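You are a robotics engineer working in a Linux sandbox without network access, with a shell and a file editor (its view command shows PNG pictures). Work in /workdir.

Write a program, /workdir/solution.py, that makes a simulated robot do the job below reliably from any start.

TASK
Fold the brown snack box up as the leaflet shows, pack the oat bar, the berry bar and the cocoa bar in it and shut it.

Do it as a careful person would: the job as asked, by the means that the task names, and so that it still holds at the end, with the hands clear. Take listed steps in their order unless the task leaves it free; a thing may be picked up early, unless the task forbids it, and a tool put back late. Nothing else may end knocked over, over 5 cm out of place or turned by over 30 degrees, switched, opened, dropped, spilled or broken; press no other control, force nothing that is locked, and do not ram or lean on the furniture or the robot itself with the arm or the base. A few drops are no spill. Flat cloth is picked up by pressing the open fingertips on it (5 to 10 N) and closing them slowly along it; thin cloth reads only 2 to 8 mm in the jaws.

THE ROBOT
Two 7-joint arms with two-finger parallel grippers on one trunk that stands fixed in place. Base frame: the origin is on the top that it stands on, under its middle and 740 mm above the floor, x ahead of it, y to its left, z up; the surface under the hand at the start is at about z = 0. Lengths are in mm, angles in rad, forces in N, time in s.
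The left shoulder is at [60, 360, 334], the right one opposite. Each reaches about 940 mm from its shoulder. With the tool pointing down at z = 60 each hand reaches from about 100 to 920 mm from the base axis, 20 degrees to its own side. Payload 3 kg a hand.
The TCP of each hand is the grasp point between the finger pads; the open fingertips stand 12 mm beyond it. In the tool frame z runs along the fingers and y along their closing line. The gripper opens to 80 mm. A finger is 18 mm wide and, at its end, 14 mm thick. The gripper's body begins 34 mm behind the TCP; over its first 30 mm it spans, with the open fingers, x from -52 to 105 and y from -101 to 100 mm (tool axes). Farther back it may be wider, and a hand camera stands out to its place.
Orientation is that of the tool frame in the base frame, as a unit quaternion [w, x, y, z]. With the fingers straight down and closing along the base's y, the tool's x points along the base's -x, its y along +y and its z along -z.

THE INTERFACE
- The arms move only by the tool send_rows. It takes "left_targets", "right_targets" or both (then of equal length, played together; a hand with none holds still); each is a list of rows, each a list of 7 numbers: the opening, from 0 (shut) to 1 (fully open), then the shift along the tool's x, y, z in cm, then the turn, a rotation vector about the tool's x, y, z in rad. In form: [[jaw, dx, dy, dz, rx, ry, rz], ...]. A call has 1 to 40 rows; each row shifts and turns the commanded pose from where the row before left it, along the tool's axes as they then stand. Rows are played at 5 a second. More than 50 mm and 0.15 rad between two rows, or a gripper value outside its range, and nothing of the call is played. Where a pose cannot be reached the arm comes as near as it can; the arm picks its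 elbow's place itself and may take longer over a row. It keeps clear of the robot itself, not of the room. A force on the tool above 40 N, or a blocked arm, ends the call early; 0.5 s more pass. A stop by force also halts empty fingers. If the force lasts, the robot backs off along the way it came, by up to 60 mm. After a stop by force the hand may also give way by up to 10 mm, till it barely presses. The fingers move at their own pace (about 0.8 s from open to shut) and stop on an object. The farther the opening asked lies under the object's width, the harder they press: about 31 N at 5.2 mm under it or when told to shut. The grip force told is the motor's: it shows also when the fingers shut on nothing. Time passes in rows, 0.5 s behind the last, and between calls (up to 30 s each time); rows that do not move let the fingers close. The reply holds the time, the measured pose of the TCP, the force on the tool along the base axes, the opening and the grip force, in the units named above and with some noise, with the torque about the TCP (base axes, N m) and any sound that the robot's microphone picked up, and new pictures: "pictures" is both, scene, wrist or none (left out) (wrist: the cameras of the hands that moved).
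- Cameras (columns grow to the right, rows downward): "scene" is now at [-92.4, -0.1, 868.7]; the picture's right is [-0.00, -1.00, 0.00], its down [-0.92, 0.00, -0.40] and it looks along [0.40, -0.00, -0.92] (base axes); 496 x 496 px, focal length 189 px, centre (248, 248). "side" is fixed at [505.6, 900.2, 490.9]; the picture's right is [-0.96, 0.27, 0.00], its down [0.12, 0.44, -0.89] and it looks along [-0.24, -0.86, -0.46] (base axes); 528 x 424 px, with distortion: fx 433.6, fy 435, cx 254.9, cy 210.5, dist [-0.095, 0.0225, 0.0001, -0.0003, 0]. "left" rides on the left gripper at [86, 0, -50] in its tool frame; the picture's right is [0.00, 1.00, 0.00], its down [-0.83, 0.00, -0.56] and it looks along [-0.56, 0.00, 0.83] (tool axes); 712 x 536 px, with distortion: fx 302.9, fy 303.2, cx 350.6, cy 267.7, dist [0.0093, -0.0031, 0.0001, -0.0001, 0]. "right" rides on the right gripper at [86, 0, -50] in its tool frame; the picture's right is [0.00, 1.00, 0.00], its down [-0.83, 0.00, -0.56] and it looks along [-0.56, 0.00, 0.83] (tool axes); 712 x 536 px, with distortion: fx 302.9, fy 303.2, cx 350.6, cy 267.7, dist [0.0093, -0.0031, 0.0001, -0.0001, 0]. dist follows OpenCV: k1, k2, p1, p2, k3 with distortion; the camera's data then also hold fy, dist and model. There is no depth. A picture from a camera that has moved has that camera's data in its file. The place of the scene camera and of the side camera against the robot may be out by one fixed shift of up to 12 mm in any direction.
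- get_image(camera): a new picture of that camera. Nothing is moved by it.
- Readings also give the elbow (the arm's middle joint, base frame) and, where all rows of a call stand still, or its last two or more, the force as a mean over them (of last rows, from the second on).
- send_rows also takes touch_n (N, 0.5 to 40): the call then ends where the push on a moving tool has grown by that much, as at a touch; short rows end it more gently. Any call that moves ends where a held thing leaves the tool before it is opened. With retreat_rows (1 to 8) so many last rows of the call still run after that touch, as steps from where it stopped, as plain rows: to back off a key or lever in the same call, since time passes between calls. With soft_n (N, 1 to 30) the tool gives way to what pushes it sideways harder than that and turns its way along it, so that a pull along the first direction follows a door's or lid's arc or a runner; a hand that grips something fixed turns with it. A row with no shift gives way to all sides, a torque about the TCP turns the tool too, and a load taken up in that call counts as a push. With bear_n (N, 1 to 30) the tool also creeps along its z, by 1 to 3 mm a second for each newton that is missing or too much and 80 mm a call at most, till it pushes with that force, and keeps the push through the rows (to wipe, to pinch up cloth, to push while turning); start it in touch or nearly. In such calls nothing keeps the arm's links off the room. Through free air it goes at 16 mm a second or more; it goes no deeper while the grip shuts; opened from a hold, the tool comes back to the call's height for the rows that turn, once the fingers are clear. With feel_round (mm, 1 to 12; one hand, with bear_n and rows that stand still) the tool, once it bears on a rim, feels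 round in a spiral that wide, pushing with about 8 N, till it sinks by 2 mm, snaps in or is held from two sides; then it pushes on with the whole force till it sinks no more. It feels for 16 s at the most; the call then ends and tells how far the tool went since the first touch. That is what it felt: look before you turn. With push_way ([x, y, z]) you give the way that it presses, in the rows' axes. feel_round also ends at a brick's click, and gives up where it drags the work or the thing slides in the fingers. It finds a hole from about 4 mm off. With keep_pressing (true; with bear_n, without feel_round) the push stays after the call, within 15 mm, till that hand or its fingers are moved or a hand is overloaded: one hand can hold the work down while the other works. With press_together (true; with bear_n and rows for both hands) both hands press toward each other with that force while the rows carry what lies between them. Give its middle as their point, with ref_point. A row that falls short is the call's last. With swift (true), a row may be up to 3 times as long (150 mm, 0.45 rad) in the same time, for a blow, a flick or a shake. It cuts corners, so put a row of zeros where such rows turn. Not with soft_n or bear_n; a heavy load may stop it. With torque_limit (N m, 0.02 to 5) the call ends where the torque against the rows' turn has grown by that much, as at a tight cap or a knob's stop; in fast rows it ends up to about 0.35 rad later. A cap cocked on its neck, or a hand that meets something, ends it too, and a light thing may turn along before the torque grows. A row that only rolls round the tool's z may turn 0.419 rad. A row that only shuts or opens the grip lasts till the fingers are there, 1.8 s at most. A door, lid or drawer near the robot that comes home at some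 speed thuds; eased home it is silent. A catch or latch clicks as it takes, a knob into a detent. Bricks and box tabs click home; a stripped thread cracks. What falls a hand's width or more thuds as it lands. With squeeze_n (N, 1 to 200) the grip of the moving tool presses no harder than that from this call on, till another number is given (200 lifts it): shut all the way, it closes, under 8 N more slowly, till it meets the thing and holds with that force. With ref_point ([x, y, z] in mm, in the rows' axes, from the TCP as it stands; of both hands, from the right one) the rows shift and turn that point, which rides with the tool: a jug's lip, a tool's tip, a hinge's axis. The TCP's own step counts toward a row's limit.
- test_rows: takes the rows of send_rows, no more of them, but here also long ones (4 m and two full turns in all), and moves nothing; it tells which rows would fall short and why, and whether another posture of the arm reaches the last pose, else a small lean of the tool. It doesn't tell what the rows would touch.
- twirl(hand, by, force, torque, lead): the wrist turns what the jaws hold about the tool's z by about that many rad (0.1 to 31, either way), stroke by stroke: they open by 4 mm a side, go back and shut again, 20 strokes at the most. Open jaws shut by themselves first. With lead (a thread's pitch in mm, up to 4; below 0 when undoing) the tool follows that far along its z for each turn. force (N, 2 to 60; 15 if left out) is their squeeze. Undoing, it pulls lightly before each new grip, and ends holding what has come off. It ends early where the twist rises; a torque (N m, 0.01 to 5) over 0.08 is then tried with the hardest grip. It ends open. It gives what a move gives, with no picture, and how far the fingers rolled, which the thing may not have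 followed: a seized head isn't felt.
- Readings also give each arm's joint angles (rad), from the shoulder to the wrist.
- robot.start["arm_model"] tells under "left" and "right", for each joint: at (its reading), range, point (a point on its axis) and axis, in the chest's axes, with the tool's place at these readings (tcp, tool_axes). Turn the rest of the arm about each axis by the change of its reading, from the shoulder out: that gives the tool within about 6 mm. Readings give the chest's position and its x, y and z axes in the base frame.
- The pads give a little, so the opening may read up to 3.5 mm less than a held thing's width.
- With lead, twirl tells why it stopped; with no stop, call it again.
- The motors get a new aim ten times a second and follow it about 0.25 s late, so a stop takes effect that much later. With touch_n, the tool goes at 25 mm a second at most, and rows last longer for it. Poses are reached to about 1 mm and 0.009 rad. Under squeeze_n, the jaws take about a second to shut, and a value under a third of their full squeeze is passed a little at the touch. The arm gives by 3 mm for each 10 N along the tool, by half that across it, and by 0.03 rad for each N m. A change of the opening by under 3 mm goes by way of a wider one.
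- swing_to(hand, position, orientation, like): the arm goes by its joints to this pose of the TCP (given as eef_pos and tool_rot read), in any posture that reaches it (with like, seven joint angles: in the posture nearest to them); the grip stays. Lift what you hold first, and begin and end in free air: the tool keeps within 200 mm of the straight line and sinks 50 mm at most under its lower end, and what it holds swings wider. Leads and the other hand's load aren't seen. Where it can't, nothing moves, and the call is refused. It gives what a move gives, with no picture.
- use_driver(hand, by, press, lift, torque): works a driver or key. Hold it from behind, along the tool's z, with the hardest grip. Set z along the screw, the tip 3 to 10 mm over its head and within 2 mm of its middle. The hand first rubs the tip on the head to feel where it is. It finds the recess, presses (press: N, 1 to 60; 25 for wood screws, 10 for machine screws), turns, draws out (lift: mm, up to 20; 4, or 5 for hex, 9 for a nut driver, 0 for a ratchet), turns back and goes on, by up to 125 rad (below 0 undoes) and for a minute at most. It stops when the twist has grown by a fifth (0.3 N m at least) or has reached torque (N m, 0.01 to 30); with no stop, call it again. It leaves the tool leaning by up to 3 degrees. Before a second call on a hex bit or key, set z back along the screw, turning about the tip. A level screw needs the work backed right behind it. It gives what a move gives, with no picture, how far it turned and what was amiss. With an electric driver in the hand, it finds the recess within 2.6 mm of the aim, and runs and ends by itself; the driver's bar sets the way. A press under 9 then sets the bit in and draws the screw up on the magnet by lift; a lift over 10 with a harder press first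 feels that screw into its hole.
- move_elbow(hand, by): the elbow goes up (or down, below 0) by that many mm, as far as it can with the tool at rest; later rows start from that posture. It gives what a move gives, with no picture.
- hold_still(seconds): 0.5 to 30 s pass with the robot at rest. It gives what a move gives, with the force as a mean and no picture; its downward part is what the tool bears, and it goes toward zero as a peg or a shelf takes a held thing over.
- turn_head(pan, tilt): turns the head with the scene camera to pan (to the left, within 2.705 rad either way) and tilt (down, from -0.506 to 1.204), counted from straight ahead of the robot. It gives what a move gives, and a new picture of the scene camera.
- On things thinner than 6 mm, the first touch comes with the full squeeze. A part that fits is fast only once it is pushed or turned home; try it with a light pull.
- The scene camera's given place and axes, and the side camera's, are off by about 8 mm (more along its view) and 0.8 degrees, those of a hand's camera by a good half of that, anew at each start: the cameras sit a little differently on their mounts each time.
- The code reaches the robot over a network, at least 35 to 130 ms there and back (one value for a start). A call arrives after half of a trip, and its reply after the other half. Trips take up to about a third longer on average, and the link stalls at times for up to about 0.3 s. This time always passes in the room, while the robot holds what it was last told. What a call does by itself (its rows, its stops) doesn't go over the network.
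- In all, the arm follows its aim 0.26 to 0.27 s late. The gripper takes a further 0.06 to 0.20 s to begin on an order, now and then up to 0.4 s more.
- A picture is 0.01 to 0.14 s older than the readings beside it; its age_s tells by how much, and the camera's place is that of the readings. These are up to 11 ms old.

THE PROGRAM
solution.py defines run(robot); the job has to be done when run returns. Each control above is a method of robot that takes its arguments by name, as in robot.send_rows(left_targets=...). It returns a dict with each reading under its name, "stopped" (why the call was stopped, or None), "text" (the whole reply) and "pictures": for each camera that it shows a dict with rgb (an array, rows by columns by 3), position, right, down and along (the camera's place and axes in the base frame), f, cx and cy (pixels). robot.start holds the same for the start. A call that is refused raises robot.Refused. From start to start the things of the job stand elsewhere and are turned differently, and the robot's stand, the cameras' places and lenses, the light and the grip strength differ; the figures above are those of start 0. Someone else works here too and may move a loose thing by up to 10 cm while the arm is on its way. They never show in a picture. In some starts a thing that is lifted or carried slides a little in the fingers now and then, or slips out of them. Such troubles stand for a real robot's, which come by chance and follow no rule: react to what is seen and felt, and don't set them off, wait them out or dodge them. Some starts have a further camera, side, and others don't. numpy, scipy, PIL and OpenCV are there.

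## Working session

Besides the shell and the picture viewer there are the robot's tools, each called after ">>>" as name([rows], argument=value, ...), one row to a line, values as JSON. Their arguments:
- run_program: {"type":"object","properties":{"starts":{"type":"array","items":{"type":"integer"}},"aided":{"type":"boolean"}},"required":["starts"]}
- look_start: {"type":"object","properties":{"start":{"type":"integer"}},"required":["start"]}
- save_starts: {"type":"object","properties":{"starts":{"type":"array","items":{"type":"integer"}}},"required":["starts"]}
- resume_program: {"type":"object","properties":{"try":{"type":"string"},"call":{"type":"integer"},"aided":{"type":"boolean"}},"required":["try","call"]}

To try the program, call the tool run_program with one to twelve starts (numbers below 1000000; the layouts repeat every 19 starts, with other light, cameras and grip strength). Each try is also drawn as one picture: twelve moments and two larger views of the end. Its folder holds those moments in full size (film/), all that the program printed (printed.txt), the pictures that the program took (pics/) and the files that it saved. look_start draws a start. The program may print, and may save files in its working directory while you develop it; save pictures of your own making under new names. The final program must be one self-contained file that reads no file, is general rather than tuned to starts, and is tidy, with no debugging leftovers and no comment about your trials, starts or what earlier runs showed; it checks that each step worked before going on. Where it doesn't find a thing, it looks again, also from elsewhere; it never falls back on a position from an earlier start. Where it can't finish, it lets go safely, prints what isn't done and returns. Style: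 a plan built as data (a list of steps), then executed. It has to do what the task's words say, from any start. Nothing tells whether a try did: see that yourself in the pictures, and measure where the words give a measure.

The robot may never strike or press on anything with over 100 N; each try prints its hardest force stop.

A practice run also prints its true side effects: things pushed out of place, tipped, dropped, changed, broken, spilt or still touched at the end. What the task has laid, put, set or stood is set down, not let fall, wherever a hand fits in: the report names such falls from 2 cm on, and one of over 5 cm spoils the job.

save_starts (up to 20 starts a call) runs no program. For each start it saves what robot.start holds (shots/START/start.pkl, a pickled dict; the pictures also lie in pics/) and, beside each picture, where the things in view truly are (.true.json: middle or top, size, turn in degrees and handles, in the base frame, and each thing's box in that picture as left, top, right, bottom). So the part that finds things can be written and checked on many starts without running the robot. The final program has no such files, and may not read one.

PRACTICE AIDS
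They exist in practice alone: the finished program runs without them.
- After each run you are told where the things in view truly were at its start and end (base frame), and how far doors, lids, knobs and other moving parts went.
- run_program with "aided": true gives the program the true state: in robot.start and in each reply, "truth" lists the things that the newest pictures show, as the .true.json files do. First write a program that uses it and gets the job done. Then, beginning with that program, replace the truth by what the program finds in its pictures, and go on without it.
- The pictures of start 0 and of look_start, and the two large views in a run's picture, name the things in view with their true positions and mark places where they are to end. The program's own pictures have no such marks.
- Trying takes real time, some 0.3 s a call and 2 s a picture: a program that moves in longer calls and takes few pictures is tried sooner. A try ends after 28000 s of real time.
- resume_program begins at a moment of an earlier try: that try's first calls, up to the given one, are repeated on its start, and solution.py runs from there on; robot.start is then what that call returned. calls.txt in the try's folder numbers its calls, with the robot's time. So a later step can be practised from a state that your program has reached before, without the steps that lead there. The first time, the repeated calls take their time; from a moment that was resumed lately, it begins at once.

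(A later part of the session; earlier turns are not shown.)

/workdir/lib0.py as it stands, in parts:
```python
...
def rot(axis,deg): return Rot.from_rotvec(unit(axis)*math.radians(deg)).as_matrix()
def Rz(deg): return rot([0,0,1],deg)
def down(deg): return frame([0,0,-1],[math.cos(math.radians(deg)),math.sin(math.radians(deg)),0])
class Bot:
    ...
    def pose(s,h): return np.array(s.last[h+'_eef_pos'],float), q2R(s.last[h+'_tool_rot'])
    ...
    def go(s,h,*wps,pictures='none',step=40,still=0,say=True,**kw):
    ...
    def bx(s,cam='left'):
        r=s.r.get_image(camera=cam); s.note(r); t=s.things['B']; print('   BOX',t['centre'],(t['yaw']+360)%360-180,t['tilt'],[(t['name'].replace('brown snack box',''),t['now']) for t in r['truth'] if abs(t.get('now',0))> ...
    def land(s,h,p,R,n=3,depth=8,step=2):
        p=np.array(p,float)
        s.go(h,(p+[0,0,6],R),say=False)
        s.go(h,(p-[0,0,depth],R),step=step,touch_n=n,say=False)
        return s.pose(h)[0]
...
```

```bash
cd /workdir; ls; cat lib0.py; echo ------; cat kin.py; echo ------; cat dev.py; echo -----; cat mont.py
```

```text
dev.py
kin.py
lib0.py
mont.py
pics
runs
shots
solution.py
start0
import numpy as np, json, math
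from scipy.spatial.transform import Rotation as Rot
np.set_printoptions(suppress=True,precision=2,linewidth=200)
def q2R(q): return Rot.from_quat([q[1],q[2],q[3],q[0]]).as_matrix()
def R2q(R):
    q=Rot.from_matrix(R).as_quat(); return [float(q[3]),float(q[0]),float(q[1]),float(q[2])]
def unit(v):
    v=np.array(v,float); return v/np.linalg.norm(v)
def frame(z,x):
    z=unit(z); x=np.array(x,float); x=unit(x-z*(x@z)); return np.column_stack([x,np.cross(z,x),z])
def rot(axis,deg): return Rot.from_rotvec(unit(axis)*math.radians(deg)).as_matrix()
def Rz(deg): return rot([0,0,1],deg)
def down(deg): return frame([0,0,-1],[math.cos(math.radians(deg)),math.sin(math.radians(deg)),0])
class Bot:
    def __init__(s,robot):
        s.r=robot; s.last=robot.start
        s.jaw={h:min(1.0,max(0.0,robot.start[h+'_width']/80)) for h in ('left','right')}
        for h in s.jaw:
            if s.jaw[h]<0.06: s.jaw[h]=0.0
        s.cmd={h:s.pose(h) for h in ('left','right')}
        s.things={}
        s.note(robot.start)
    def note(s,r):
        for t in r.get('truth') or []: s.things[t['name'].replace('brown snack box','B').strip()]=t
    def pose(s,h): return np.array(s.last[h+'_eef_pos'],float), q2R(s.last[h+'_tool_rot'])
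    def rows(s,h,wps,step=40,astep=0.14):
        p,R=s.cmd[h]; out=[]
        for (p1,R1) in wps:
            p1=np.array(p1,float)
            rv=Rot.from_matrix(R.T@R1).as_rotvec()
            n=max(1,int(math.ceil(max(np.linalg.norm(p1-p)/step,np.linalg.norm(rv)/astep))))
            dp=(p1-p)/n
            for i in range(n):
                out.append([s.jaw[h]]+list(R.T@dp/10)+list(rv/n))
                R=R@Rot.from_rotvec(rv/n).as_matrix()
            p=p1
        return [[float(x) for x in r] for r in out]
    def go(s,h,*wps,pictures='none',step=40,still=0,say=True,**kw):
        rows=s.rows(h,wps,step)+[[s.jaw[h],0,0,0,0,0,0]]*still
        for i in range(0,len(rows),40):
            s.last=s.r.send_rows(**{h+'_targets':rows[i:i+40]},pictures=pictures if i+40>=len(rows) else 'none',**kw)
            if s.last['stopped']: break
        s.note(s.last)
        p,R=s.pose(h)
        s.cmd[h]=(np.array(wps[-1][0],float),wps[-1][1]) if not s.last['stopped'] else (p,R)
        if say: print(h,'at',p,'err',p-wps[-1][0],np.round(Rot.from_matrix(R.T@wps[-1][1]).as_rotvec()*57.3,1),'F',s.last[h+'_contact_force'],'w',s.last[h+'_width'],'q',np.array(s.last[h+'_joint angles']))
        for l in s.last['text'].split('\n'):
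            if 'changed by as much' not in l and not l.startswith(('left_','right_','clock','chest','head','left joints','right joints','stops so far')): print('   >',l[:110])
        return s.last
    def look(s,cam):
        r=s.r.get_image(camera=cam); s.note(r)
        print('  see',cam,[(t['name'].replace('brown snack box','B'),t.get('now',(t['centre'],t['yaw'],t.get('tilt')) if 'yaw' in t and 'centre' in t else '')) for t in r.get('truth') or [] if 'snack' in t['name'] and 'inside' not in t['name']])
        return r
    def box(s):
        t=s.things['B']; return np.array(t['centre'][:2]+[0.0]),(t['yaw']+360)%360-180
    def bx(s,cam='left'):
        r=s.r.get_image(camera=cam); s.note(r); t=s.things['B']; print('   BOX',t['centre'],(t['yaw']+360)%360-180,t['tilt'],[(t['name'].replace('brown snack box',''),t['now']) for t in r['truth'] if abs(t.get('now',0))>1.5]); return s.box()
    def land(s,h,p,R,n=3,depth=8,step=2):
        p=np.array(p,float)
        s.go(h,(p+[0,0,6],R),say=False)
        s.go(h,(p-[0,0,depth],R),step=step,touch_n=n,say=False)
        return s.pose(h)[0]
    def hold(s,h,p,R,n=20):
        q=s.land(h,p,R)
        s.go(h,(q-[0,0,n*0.33],R),step=2,still=2)
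    def keep(s,h,n=20,still=10):
        s.go(h,s.cmd[h],still=still,bear_n=n,keep_pressing=True)
------
import numpy as np, pickle
from lib0 import *
class Arm:
    def __init__(s,start,h):
        m=start['arm_model'][h]; s.h=h
        s.at=np.array(m['at']); s.rng=np.array(m['range']); c=np.array([0,0,334.])
        s.pt=np.array(m['point'])+c; s.ax=np.array([unit(a) for a in m['axis']]); s.tcp=np.array(m['tcp'])+c
        R=np.array(m['tool_axes']).T; u,_,vt=np.linalg.svd(R); s.R0=u@vt
    def fk(s,q,full=False):
        R=np.eye(3); t=np.zeros(3); P=[];A=[];T=[]
        for i in range(7):
            P.append(R@s.pt[i]+t); A.append(R@s.ax[i])
            a=s.ax[i]; th=q[i]-s.at[i]; K=np.array([[0,-a[2],a[1]],[a[2],0,-a[0]],[-a[1],a[0],0]])
            Ri=np.eye(3)+np.sin(th)*K+(1-np.cos(th))*K@K
            t=t+R@(s.pt[i]-Ri@s.pt[i]); R=R@Ri; T.append((R,t))
        p=R@s.tcp+t; Rt=R@s.R0
        return (p,Rt,np.array(P),np.array(A),T) if full else (p,Rt)
    def ik(s,p,R,q0,it=100,pull=0.1):
        q=np.array(q0,float); mid=s.rng.mean(1); half=(s.rng[:,1]-s.rng[:,0])/2
        for k in range(it):
            pc,Rc,P,A,_=s.fk(q,True)
            e=np.r_[(p-pc)/300,Rot.from_matrix(R@Rc.T).as_rotvec()]
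            J=np.vstack([np.cross(A,pc-P).T/300,A.T])
            Jp=J.T@np.linalg.inv(J@J.T+1e-4*np.eye(6))
            m=np.minimum(q-s.rng[:,0],s.rng[:,1]-q); g=-np.sign(q-mid)*np.exp(-m/0.25)
            dq=Jp@e+(np.eye(7)-Jp@J)@g*(pull if k<it-8 else 0)
            dq*=min(1,0.3/max(1e-9,np.abs(dq).max()))
            q=np.clip(q+dq,s.rng[:,0],s.rng[:,1])
        pc,Rc=s.fk(q); err=np.linalg.norm(p-pc)+300*np.linalg.norm(Rot.from_matrix(R@Rc.T).as_rotvec())
        return q,err,np.minimum(q-s.rng[:,0],s.rng[:,1]-q).min()
ST=pickle.load(open('/workdir/shots/0/start.pkl','rb'))
ARM={h:Arm(ST,h) for h in ('left','right')}
if __name__=='__main__':
    print(ARM['right'].fk([0.782, -0.408, 0.337, 2.761, 0.188, 0.778, 0.958]))
    print(ARM['right'].fk([1.339, -0.763, -0.471, 2.918, 1.141, 0.293, -1.731]))
    print(ARM['left'].fk([-0.005, -0.876, 0.719, 2.875, 0.597, 1.091, 1.768]))
    a=ARM['right']
    for z in (12,60,120,200,300,400):
        o=[]
        for r in range(150,420,25):
            q,e,m=a.ik(np.array([60+r,-360,z]),down(180),[0,0,0,2.5,0,0.8,0])
            o.append(f'{r}:{m:.2f}' if e<1 else f'{r}: -- ')
        print(z,*o)
------
import numpy as np, json, cv2, pickle, glob, os
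from PIL import Image
def loadpic(path):
    c=json.load(open(path+'.json')); c={k:(np.array(v) if isinstance(v,list) else v) for k,v in c.items()}
    c['rgb']=np.array(Image.open(path+'.png').convert('RGB')); return c
def project(c,P):
    P=np.asarray(P,float); d=P-c['position']
    z=d@c['along']; x=(d@c['right'])/z; y=(d@c['down'])/z
    if 'dist' in c:
        k1,k2,p1,p2,k3=c['dist']; r2=x*x+y*y; k=1+k1*r2+k2*r2*r2+k3*r2**3
        x,y=x*k+2*p1*x*y+p2*(r2+2*x*x), y*k+p1*(r2+2*y*y)+2*p2*x*y
    return np.stack([c['f']*x+c['cx'],c.get('fy',c['f'])*y+c['cy']],-1),z
def ortho(c,o,yaw,xr,yr,z,res):
    xs=np.arange(xr[0],xr[1],res); ys=np.arange(yr[0],yr[1],res)
    X,Y=np.meshgrid(xs,ys,indexing='ij')
    cs,sn=np.cos(yaw),np.sin(yaw)
    P=np.stack([o[0]+cs*X-sn*Y,o[1]+sn*X+cs*Y,np.full_like(X,z)],-1)
    uv,d=project(c,P); uv[d<1]=-10
    return cv2.remap(c['rgb'],uv[...,0].astype('f4'),uv[...,1].astype('f4'),cv2.INTER_CUBIC)
-----
import sys
from PIL import Image, ImageDraw
import glob
def mont(files,out='pics/m.png',cols=3,rot=True,scale=1.0):
    ims=[]
    for f in files:
        im=Image.open(f).convert('RGB')
        if rot and ('left' in f or 'right' in f): im=im.rotate(180)
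        if scale!=1: im=im.resize((int(im.width*scale),int(im.height*scale)),Image.LANCZOS)
        ImageDraw.Draw(im).text((3,3),f.split('/')[-1],fill=(255,255,0)); ims.append(im)
    w=max(i.width for i in ims); h=max(i.height for i in ims)
    W=Image.new('RGB',(w*min(cols,len(ims)),h*((len(ims)+cols-1)//cols)))
    for i,m in enumerate(ims): W.paste(m,((i%cols)*w,(i//cols)*h))
    W.save(out)
if __name__=='__main__':
    a=sys.argv[1:]; kw={}
    while a[0].startswith('-'):
        k=a.pop(0)
        if k=='-c': kw['cols']=int(a.pop(0))
        if k=='-s': kw['scale']=float(a.pop(0))
        if k=='-o': kw['out']=a.pop(0)
        if k=='-n': kw['rot']=False
    mont(a,**kw)
```

```bash
cd /workdir; sed -n '/^def run/,$p' solution.py; cat runs/016*/printed.txt | tail -40; ls runs
```

```text
def run(robot):
    b=Bot(robot); h='right'
    c,a=np.array([210,-48.4,0]),-31.7; B=Rz(a)
    W=lambda *p: c+B@np.array(p,float)
    def st(tag=''):
        print(tag,'local',B.T@(b.pose('right')[0]-c),'F',B.T@b.last['right_contact_force'],'FL',B.T@b.last['left_contact_force'])
    def rel(d,R,**kw):
        b.go('right',(b.cmd['right'][0]+B@np.array(d,float),R),say=False,**kw); st(d)
    RR=B@rot([0,1,0],2)@down(0)
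    b.go(h,(W(150,-10,25),RR),say=False)
    b.land(h,W(150,-10,12.3),RR); st()
    rel([0,0,-1],RR,still=2)
    rel([-10,0,0],RR,step=2,still=3)
    p0=b.cmd[h][0]; wp=[]
    for th in (3,7,12,18,25,32,40):
        t=math.radians(th); wp.append((p0+B@[48.5*(math.cos(t)-1),0,48.5*math.sin(t)],RR))
    b.go(h,*wp,say=False,still=3); st(); b.bx(h)
    for th in (60,90,105,120,135):
        t=math.radians(th)
        if th<=90: q=(86.5+1.5+8+48.5*math.cos(t),-10,12+25)
        else: q=(86.5+8+1.5+28/math.tan(t),-10,12+29.5)
        b.go('right',(W(*q),RR),step=4,still=6,say=False); st(th)
        b.bx('right')
        b.go('right',(W(148,-10,18),RR),step=6,say=False)
        b.bx('right')
    robot.hold_still(seconds=10); b.bx('right')
    robot.hold_still(seconds=30); b.bx('right')
 local [150.03  -7.13  12.8 ] F [ 0.7  0.2 -0.5] FL [-4.16  1.78 23.9 ]
[0, 0, -1] local [150.11  -7.08  12.7 ] F [ 0.33 -0.15  0.7 ] FL [-5.2   1.37 22.9 ]
[-10, 0, 0] local [142.42  -7.36  12.7 ] F [8.11 2.66 3.6 ] FL [-4.31  2.04 23.9 ]
 local [127.89  -7.64  42.7 ] F [-0.49  0.99  0.4 ] FL [-4.23  1.15 23.3 ]
   BOX [209.0, -49.0, 2.0] -32.0 0 [(' left side', 13.0)]
60 local [120.95 -10.86  37.5 ] F [ 0.3   0.66 -0.1 ] FL [-4.99  1.03 24.7 ]
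   BOX [210.0, -49.0, 2.0] -32.0 0 [(' left side', 13.0)]
   BOX [210.0, -49.0, 2.0] -32.0 0 [(' left side', 10.6)]
   > stopped in row 7 (left hand): the force on the tool passed its limit at 41 N (the readings are from after the 
90 local [135.42  -9.92  28.  ] F [ 0.26  1.1  -0.7 ] FL [-3.06  4.57 17.8 ]
   BOX [198.0, -42.0, 2.0] -32.0 0 [(' left side', 15.1)]
   BOX [198.0, -42.0, 2.0] -32.0 0 [(' left side', 15.1)]
105 local [87.82 -9.93 41.8 ] F [ 0.22  0.02 -0.1 ] FL [-1.02  0.31  0.5 ]
   BOX [197.0, -41.0, 2.0] -32.0 0 [(' left side', 15.1)]
   BOX [197.0, -41.0, 2.0] -32.0 0 [(' left side', 15.1)]
120 local [ 81.07 -10.23  40.6 ] F [-0.81  0.56 -0.2 ] FL [ 0.5  -0.05 -0.1 ]
   BOX [197.0, -41.0, 2.0] -32.0 0 [(' left side', 15.1)]
   BOX [197.0, -41.0, 2.0] -32.0 0 [(' left side', 12.2)]
135 local [ 69.91 -11.    40.9 ] F [ 0.43 -0.32  0.  ] FL [-0.38  0.24  1.3 ]
   BOX [196.0, -41.0, 2.0] -32.0 0 [(' left side', 12.3)]
   BOX [196.0, -41.0, 2.0] -32.0 0 [(' left side', 12.3)]
   BOX [196.0, -41.0, 2.0] -32.0 0 [(' left side', 12.3)]
   BOX [196.0, -41.0, 2.0] -32.0 0 [(' left side', 12.3)]
002_start10
003_start18
004_start4
005_start4
006_start4
007_start4
008_start4
009_start4
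010_start4
011_start4
012_start4
013_start4
014_start4
015_start4
016_start4
```

View /workdir/start0/pics/000_scene.png

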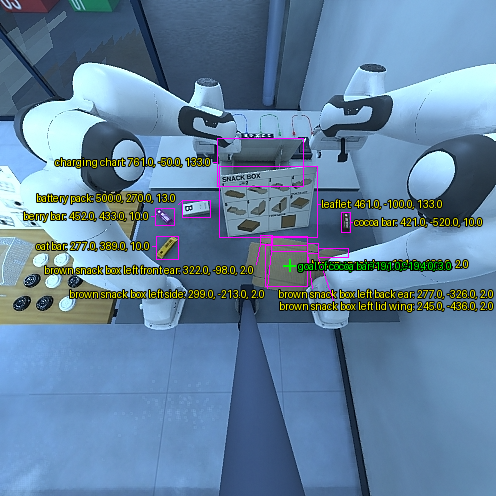

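View /workdir/runs/016_start4/film.png

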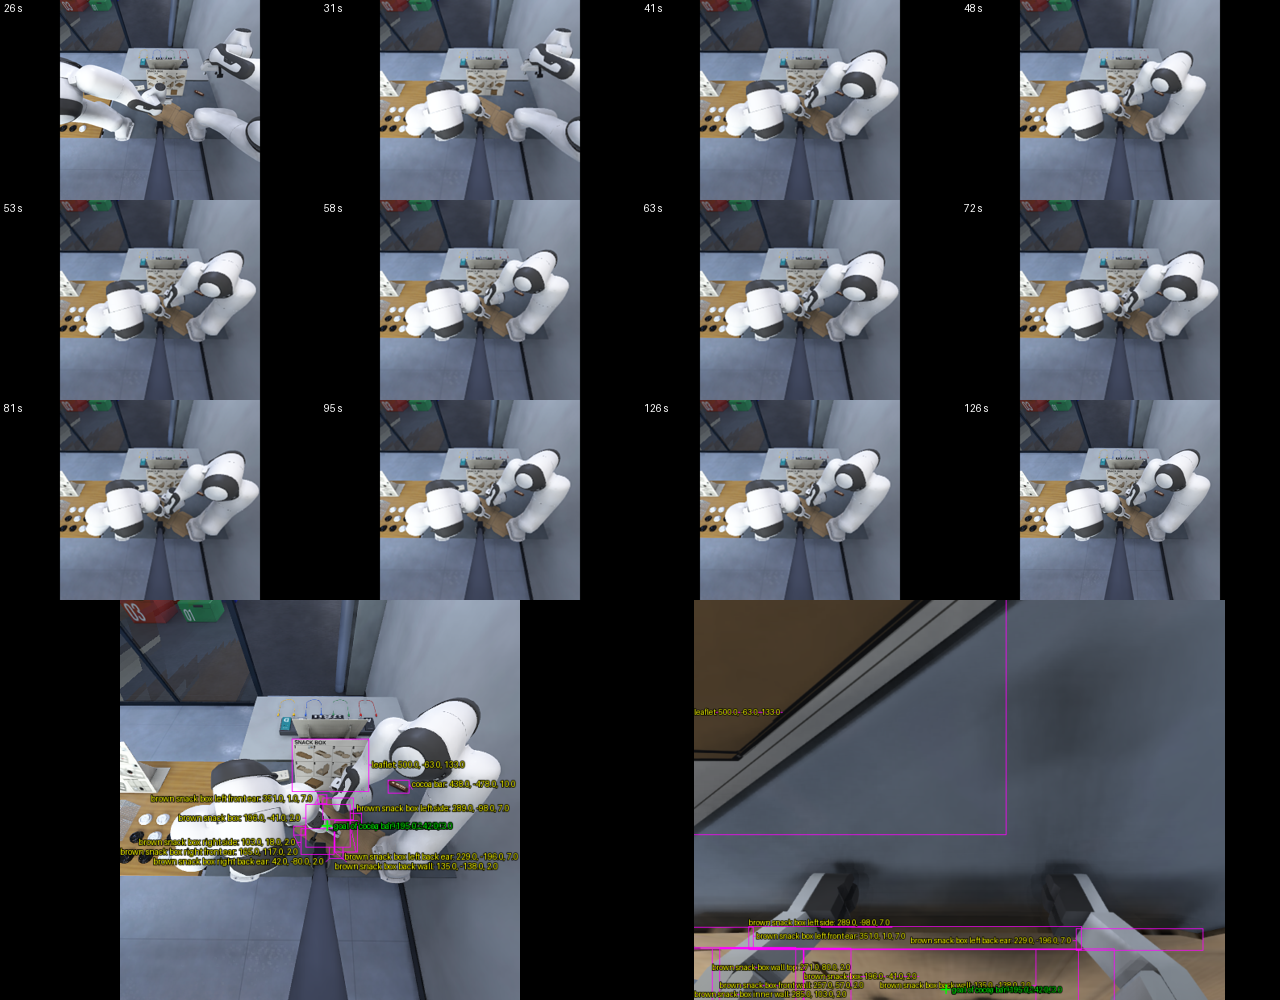

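```bash
cd /workdir; ls pics; cat runs/015_start4/calls.txt; cat runs/005_start4/calls.txt; cat shots/4/pics/*scene.true.json | python3 -c "
import json,sys
for t in json.load(sys.stdin): print(t)" | cut -c1-400
```

```text
m.png
m2.png
o7.png
o8.png
o9.png
1 2.0 s send_rows
2 5.4 s send_rows
3 8.4 s send_rows
4 9.7 s send_rows
5 11.1 s send_rows
6 12.5 s send_rows
7 13.9 s send_rows
8 15.3 s send_rows
9 16.7 s send_rows
10 18.1 s send_rows
11 19.5 s send_rows
12 21.7 s send_rows
13 24.5 s send_rows
14 26.5 s send_rows
15 26.6 s get_image
16 26.5 s get_image
17 26.6 s get_image
18 28.9 s send_rows
19 29.8 s send_rows
20 31.4 s send_rows
21 34.2 s send_rows
22 35.8 s send_rows
23 41.2 s send_rows
24 42.0 s send_rows
25 43.5 s send_rows
26 46.3 s send_rows
27 48.0 s send_rows
28 49.8 s send_rows
29 51.6 s send_rows
30 52.6 s send_rows
31 53.4 s send_rows
32 54.2 s send_rows
33 55.5 s send_rows
34 57.9 s send_rows
35 59.9 s send_rows
36 61.4 s send_rows
37 61.5 s get_image
38 62.9 s send_rows
39 63.0 s get_image
40 64.4 s send_rows
41 64.5 s get_image
42 65.9 s send_rows
43 66.0 s get_image
44 67.4 s send_rows
45 67.4 s get_image
1 2.0 s send_rows
2 5.4 s send_rows
3 8.4 s send_rows
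4 9.7 s send_rows
5 11.1 s send_rows
6 12.5 s send_rows
7 13.9 s send_rows
8 15.3 s send_rows
9 16.7 s send_rows
10 18.1 s send_rows
11 19.5 s send_rows
12 21.7 s send_rows
13 24.5 s send_rows
14 26.5 s send_rows
15 26.6 s get_image
16 26.6 s get_image
time_s
things
```

```bash
cd /workdir; python3 - <<'E'
import json
d=json.load(open('shots/4/pics/000_scene.true.json'))
for t in d['things']: print(t)
E
ls runs/002*/pics runs/003*/pics runs/004*/pics runs/005*/pics| head -80
```

```text
{'name': 'brown snack box', 'centre': [196.0, -119.0, 2.0], 'size': [173.0, 183.0, 3.0], 'yaw': 143.0, 'tilt': 0, 'foot_top_z': [0.0, 3.0], 'box': [247, 252, 302, 306]}
{'name': 'oat bar', 'centre': [551.0, 444.0, 10.0], 'size': [120.0, 36.0, 19.0], 'yaw': 60.0, 'tilt': 0, 'foot_top_z': [0.0, 19.0], 'box': [153, 204, 175, 218]}
{'name': 'brown snack box inside', 'top': [195.0, -120.0, 3.0], 'size': [146.0, 146.0], 'yaw': 143.0}
{'name': 'berry bar', 'centre': [327.0, 366.0, 10.0], 'size': [120.0, 36.0, 19.0], 'yaw': -175.0, 'tilt': 0, 'foot_top_z': [0.0, 19.0], 'box': [166, 238, 176, 262]}
{'name': 'cocoa bar', 'centre': [438.0, -478.0, 10.0], 'size': [120.0, 36.0, 19.0], 'yaw': 58.0, 'tilt': 0, 'foot_top_z': [0.0, 19.0], 'box': [332, 223, 358, 239]}
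{'name': 'battery pack', 'centre': [500.0, 270.0, 13.0], 'size': [68.0, 140.0, 26.0], 'yaw': -168.0, 'tilt': 0, 'foot_top_z': [0.0, 26.0], 'box': [181, 211, 210, 228]}
{'name': 'leaflet', 'centre': [500.0, -63.0, 133.0], 'size': [420.0, 193.0, 265.0], 'yaw': -91.0, 'tilt': 0, 'foot_top_z': [0.0, 265.0], 'box': [213, 172, 316, 238]}
{'name': 'charging chart', 'centre': [761.0, -50.0, 133.0], 'size': [420.0, 193.0, 265.0], 'yaw': 90.0, 'tilt': 0, 'foot_top_z': [0.0, 265.0], 'box': [213, 148, 304, 173]}
{'name': 'battery pack', 'centre': [960.0, 150.0, 28.0], 'size': [68.0, 140.0, 26.0], 'yaw': 90.0, 'tilt': 0, 'foot_top_z': [15.0, 41.0]}
{'name': 'brown snack box left front ear', 'centre': [355.0, -91.0, 2.0], 'handles': [[361.0, -68.0, 2.0]], 'moves': 'turns', 'axis': [0.8, -0.6, 0.0], 'pivot': [338.0, -115.0, 2.0], 'now': -0.0, 'shut_open': [90.0, 0.0], 'box': [260, 241, 275, 252]}
{'name': 'battery pack', 'centre': [960.0, 260.0, 28.0], 'size': [68.0, 140.0, 26.0], 'yaw': 90.0, 'tilt': 0, 'foot_top_z': [15.0, 41.0], 'box': [199, 147, 213, 162]}
{'name': 'brown snack box left side', 'centre': [284.0, -185.0, 2.0], 'moves': 'turns', 'axis': [-0.6, -0.8, 0.0], 'pivot': [265.0, -171.0, 2.0], 'now': 0.0, 'shut_open': [90.0, 0.0], 'box': [270, 246, 307, 274]}
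runs/002_start10/pics:
000_left.json
000_left.png
000_right.json
000_right.png
000_scene.json
000_scene.png
000_side.json
000_side.png
003_right.json
003_right.png
003_scene.json
003_scene.png
004_right.json
004_right.png
005_right.json
005_right.png
006_right.json
006_right.png
007_right.json
007_right.png
007_scene.json
007_scene.png
008_right.json
008_right.png
009_right.json
009_right.png

runs/003_start18/pics:
000_left.json
000_left.png
000_right.json
000_right.png
000_scene.json
000_scene.png
000_side.json
000_side.png
011_right.json
011_right.png
012_side.json
012_side.png
016_right.json
016_right.png
017_side.json
017_side.png
020_right.json
020_right.png
021_side.json
021_side.png
025_right.json
025_right.png
026_side.json
026_side.png
031_right.json
031_right.png
032_side.json
032_side.png
036_right.json
036_right.png
037_side.json
037_side.png
038_left.json
038_left.png

runs/004_start4/pics:
000_left.json
000_left.png
000_right.json
000_right.png
000_scene.json
000_scene.png
000_side.json
000_side.png
019_right.json
019_right.png
020_scene.json
020_scene.png

runs/005_start4/pics:
000_left.json
```

View /workdir/pics/o9.png

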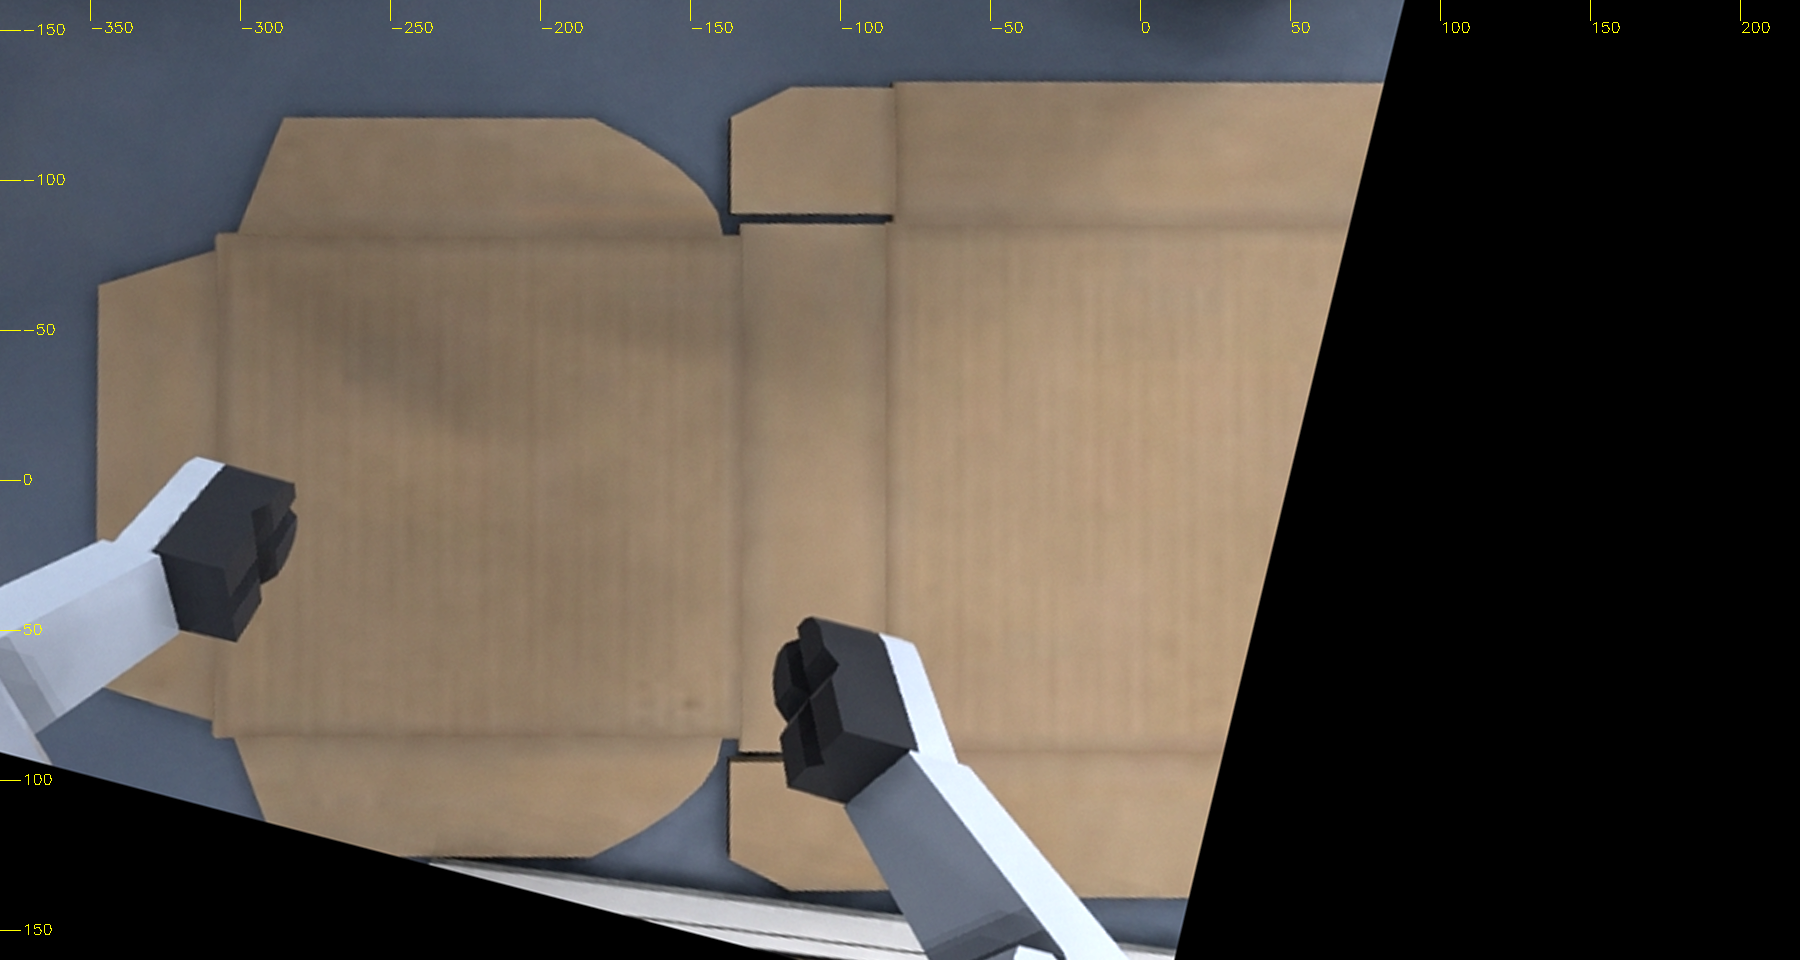

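```bash
cd /workdir; cat lib0.py > solution.py; cat >> solution.py <<'E'
def run(robot):
    b=Bot(robot); h='right'
    c,a=np.array([210,-48.4,0]),-31.7; B=Rz(a)
    W=lambda *p: c+B@np.array(p,float)
    def st(tag=''):
        print(tag,'local',B.T@(b.pose('right')[0]-c),'F',B.T@b.last['right_contact_force'],'FL',B.T@b.last['left_contact_force'])
    def rel(d,R,**kw):
        b.go('right',(b.cmd['right'][0]+B@np.array(d,float),R),say=False,**kw); st(d)
    RR=B@rot([0,1,0],1)@down(0)
    b.go(h,(W(150,-10,25),RR),say=False)
    b.land(h,W(150,-10,12.3),RR); st()
    rel([0,0,-1],RR,still=2)
    rel([-8,0,0],RR,step=2,still=1)
    try:
        rel([0,0,0],RR,still=4,bear_n=12,push_way=[-1,0,0])
        rel([-2,0,14],RR,step=2,bear_n=12,push_way=[-1,0,0]); b.bx(h)
    except robot.Refused as e:
        print('refused',e); return
    for k in range(3):
        rel([-6,0,8],RR,step=2); b.bx(h)
    for th in (90,105,120,135):
        t=math.radians(th)
        if th<=90: q=(86.5+1.5+8+48.5*math.cos(t),-10,12+25)
        else: q=(86.5+8+1.5+28/math.tan(t),-10,12+29.5)
        b.go('right',(W(*q),RR),step=4,still=6,say=False); st(th)
        b.bx('right')
        b.go('right',(W(140,-10,25),RR),step=6,say=False)
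        b.bx('right')
    robot.hold_still(seconds=10); b.bx('right')
    robot.hold_still(seconds=30); b.bx('right')
E
```

```text
(no output)
```

>>> resume_program(try="runs/015_start4", call=23, aided=true)

```text
start 4: the program ran to its end; ended at 127 s after 34 calls; force stops 0; side effects: sb box is still touched; picture: runs/017_start4/film.png
truly, at the start (base frame, mm): brown snack box middle [196.0, -119.0, 2.0], turned 143.0 degrees; oat bar middle [551.0, 444.0, 10.0], turned 60.0 degrees; brown snack box inside top [195.0, -120.0, 3.0], turned 143.0 degrees; berry bar middle [327.0, 366.0, 10.0], turned -175.0 degrees; cocoa bar middle [438.0, -478.0, 10.0], turned 58.0 degrees; battery pack middle [500.0, 270.0, 13.0], turned -168.0 degrees; leaflet middle [500.0, -63.0, 133.0], turned -91.0 degrees; charging chart middle [761.0, -50.0, 133.0], turned 90.0 degrees; battery pack middle [960.0, 150.0, 28.0], turned 90.0 degrees; brown snack box left front ear middle [355.0, -91.0, 2.0], turned to -0.0 degrees (shut 90.0, open 0.0); battery pack middle [960.0, 260.0, 28.0], turned 90.0 degrees; brown snack box left side middle [284.0, -185.0, 2.0], turned to 0.0 degrees (shut 90.0, open 0.0)
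truly, at the end (base frame, mm): brown snack box middle [210.0, -49.0, 2.0], turned 148.0 degrees; oat bar middle [551.0, 444.0, 10.0], turned 60.0 degrees; brown snack box inside top [209.0, -51.0, 3.0], turned 148.0 degrees; berry bar middle [327.0, 366.0, 10.0], turned -175.0 degrees; cocoa bar middle [438.0, -478.0, 10.0], turned 58.0 degrees; brown snack box left side middle [303.0, -107.0, 2.0], turned to 0.3 degrees (shut 90.0, open 0.0); brown snack box right side middle [116.0, 9.0, 2.0], turned to 0.2 degrees (shut 90.0, open 0.0); brown snack box left back ear middle [242.0, -205.0, 2.0], turned to 0.2 degrees (shut 90.0, open 0.0); brown snack box front wall middle [271.0, 49.0, 2.0], turned to 0.0 degrees (shut 90.0, open 0.0); brown snack box right front ear middle [178.0, 109.0, 2.0], turned to 0.0 degrees (shut 90.0, open 0.0); brown snack box left front ear middle [365.0, -8.0, 2.0], turned to 0.0 degrees (shut 90.0, open 0.0); brown snack box back wall middle [149.0, -147.0, 2.0], turned to 0.1 degrees (shut 90.0, open 0.0); brown snack box wall top middle [285.0, 71.0, 2.0], turned to -0.0 degrees (shut 90.0, open 0.0); brown snack box right back ear middle [56.0, -88.0, 2.0], turned to 0.3 degrees (shut 90.0, open 0.0); brown snack box inner wall middle [299.0, 94.0, 2.0], turned to -0.0 degrees (shut 90.0, open 0.0); leaflet middle [500.0, -63.0, 133.0], turned -91.0 degrees
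truly, parts that move: brown snack box left front ear turns from 90 (shut) to 0 (open) degrees: -0 at the start, -0 to -0 on the way, 0 at the end; brown snack box left side turns from 90 (shut) to 0 (open) degrees: 0 at the start, 0 to 13.7 on the way, 0.3 at the end; brown snack box right side turns from 90 (shut) to 0 (open) degrees: 0.2 at the start, 0.2 to 0.2 on the way, 0.2 at the end; brown snack box left back ear turns from 90 (shut) to 0 (open) degrees: 0.2 at the start, 0.2 to 0.2 on the way, 0.2 at the end; brown snack box front wall turns from 90 (shut) to 0 (open) degrees: 0 at the start, 0 to 0 on the way, 0 at the end; brown snack box right front ear turns from 90 (shut) to 0 (open) degrees: 0 at the start, 0 to 0 on the way, 0 at the end; brown snack box back wall turns from 90 (shut) to 0 (open) degrees: 0.1 at the start, 0.1 to 0.1 on the way, 0.1 at the end; brown snack box wall top turns from 90 (shut) to 0 (open) degrees: -0 at the start, -0 to -0 on the way, -0 at the end
 local [148.67  -7.03  12.8 ] F [-0.32 -0.43  0.5 ] FL [-4.58  3.05 24.6 ]
[0, 0, -1] local [150.    -7.27  12.4 ] F [-0.58 -0.59  3.2 ] FL [-4.18  1.06 23.9 ]
[-8, 0, 0] local [142.5   -7.31  12.6 ] F [1.91 0.71 1.3 ] FL [-4.51  2.74 24.8 ]
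[0, 0, 0] local [142.23  -7.25  12.7 ] F [11.51 -0.18 -0.4 ] FL [-4.73  1.19 23.7 ]
[-2, 0, 14] local [140.63  -7.52  25.2 ] F [11.97 -1.3  -1.6 ] FL [-5.    0.67 24.5 ]
   BOX [210.0, -49.0, 2.0] -32.0 0 [(' left side', 13.6)]
[-6, 0, 8] local [131.02  -6.99  33.3 ] F [-0.18  0.48  1.1 ] FL [-4.67  1.47 25.  ]
   BOX [209.0, -48.0, 2.0] -32.0 0 []
[-6, 0, 8] local [126.5   -7.09  42.5 ] F [-0.67 -1.    0.  ] FL [-5.91  1.76 23.6 ]
   BOX [209.0, -48.0, 2.0] -32.0 0 []
[-6, 0, 8] local [119.98  -7.    49.3 ] F [ 0.85 -0.42  0.3 ] FL [-6.04  1.79 23.8 ]
   BOX [209.0, -48.0, 2.0] -32.0 0 []
90 local [94.92 -9.43 37.1 ] F [0.81 0.03 0.5 ] FL [-6.76  1.23 24.8 ]
   BOX [209.0, -49.0, 2.0] -32.0 0 []
   BOX [209.0, -49.0, 2.0] -32.0 0 []
105 local [87.03 -9.6  41.3 ] F [ 0.24  0.38 -0.4 ] FL [-4.08  2.42 24.5 ]
   BOX [209.0, -49.0, 2.0] -32.0 0 []
   BOX [209.0, -49.0, 2.0] -32.0 0 []
120 local [77.94 -9.92 41.8 ] F [-1.08  0.04 -0.1 ] FL [-3.69  1.6  23.9 ]
   BOX [209.0, -49.0, 2.0] -32.0 0 []
   BOX [209.0, -49.0, 2.0] -32.0 0 []
135 local [ 65.22 -10.26  42.1 ] F [ 0.41 -0.1   0.3 ] FL [-4.18  2.59 24.  ]
   BOX [209.0, -49.0, 2.0] -32.0 0 []
   BOX [209.0, -49.0, 2.0] -32.0 0 []
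   BOX [210.0, -49.0, 2.0] -32.0 0 []
   BOX [210.0, -49.0, 2.0] -32.0 0 []
```

```bash
cd /workdir; ls runs/017_start4; cat lib0.py > solution.py; cat >> solution.py <<'E'
def run(robot):
    b=Bot(robot); h='right'
    c,a=np.array([210,-48.4,0]),-31.7; B=Rz(a)
    W=lambda *p: c+B@np.array(p,float)
    def st(tag=''):
        print(tag,'local',B.T@(b.pose('right')[0]-c),'F',B.T@b.last['right_contact_force'],'FL',B.T@b.last['left_contact_force'])
    def rel(d,R,**kw):
        b.go('right',(b.cmd['right'][0]+B@np.array(d,float),R),say=False,**kw); st(d)
    RR=B@rot([0,1,0],-1)@down(0)
    b.go(h,(W(150,-10,25),RR),say=False)
    b.land(h,W(150,-10,12.3),RR); st()
    rel([0,0,-1],RR,still=2)
    rel([-13,0,0],RR,step=2,still=3)
    p0=b.cmd[h][0]; wp=[]
    for th in (4,10,18,27,36,45,52):
        t=math.radians(th); wp.append((p0+B@[44*(math.cos(t)-1),0,44*math.sin(t)],RR))
    b.go(h,*wp,say=False,still=0); st(); b.bx(h)
    b.go('right',(W(150,-10,50),RR),step=6,say=False); b.bx(h)
    b.go('right',(W(150,-10,16),RR),step=10,say=False)
    for th in (90,105,120,135):
        t=math.radians(th)
        if th<=90: q=(86.5+1.5+8+48.5*math.cos(t),-10,12+25)
        else: q=(86.5+8+1.5+28/math.tan(t),-10,12+29.5)
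        b.go('right',(W(*q),RR),step=4,still=6,say=False); st(th)
        b.bx('right')
        b.go('right',(W(140,-10,25),RR),step=6,say=False)
        b.bx('right')
    robot.hold_still(seconds=10); b.bx('right')
    robot.hold_still(seconds=30); b.bx('right')
E
```

```text
calls.txt
film
film.png
pics
printed.txt
solution.py
```

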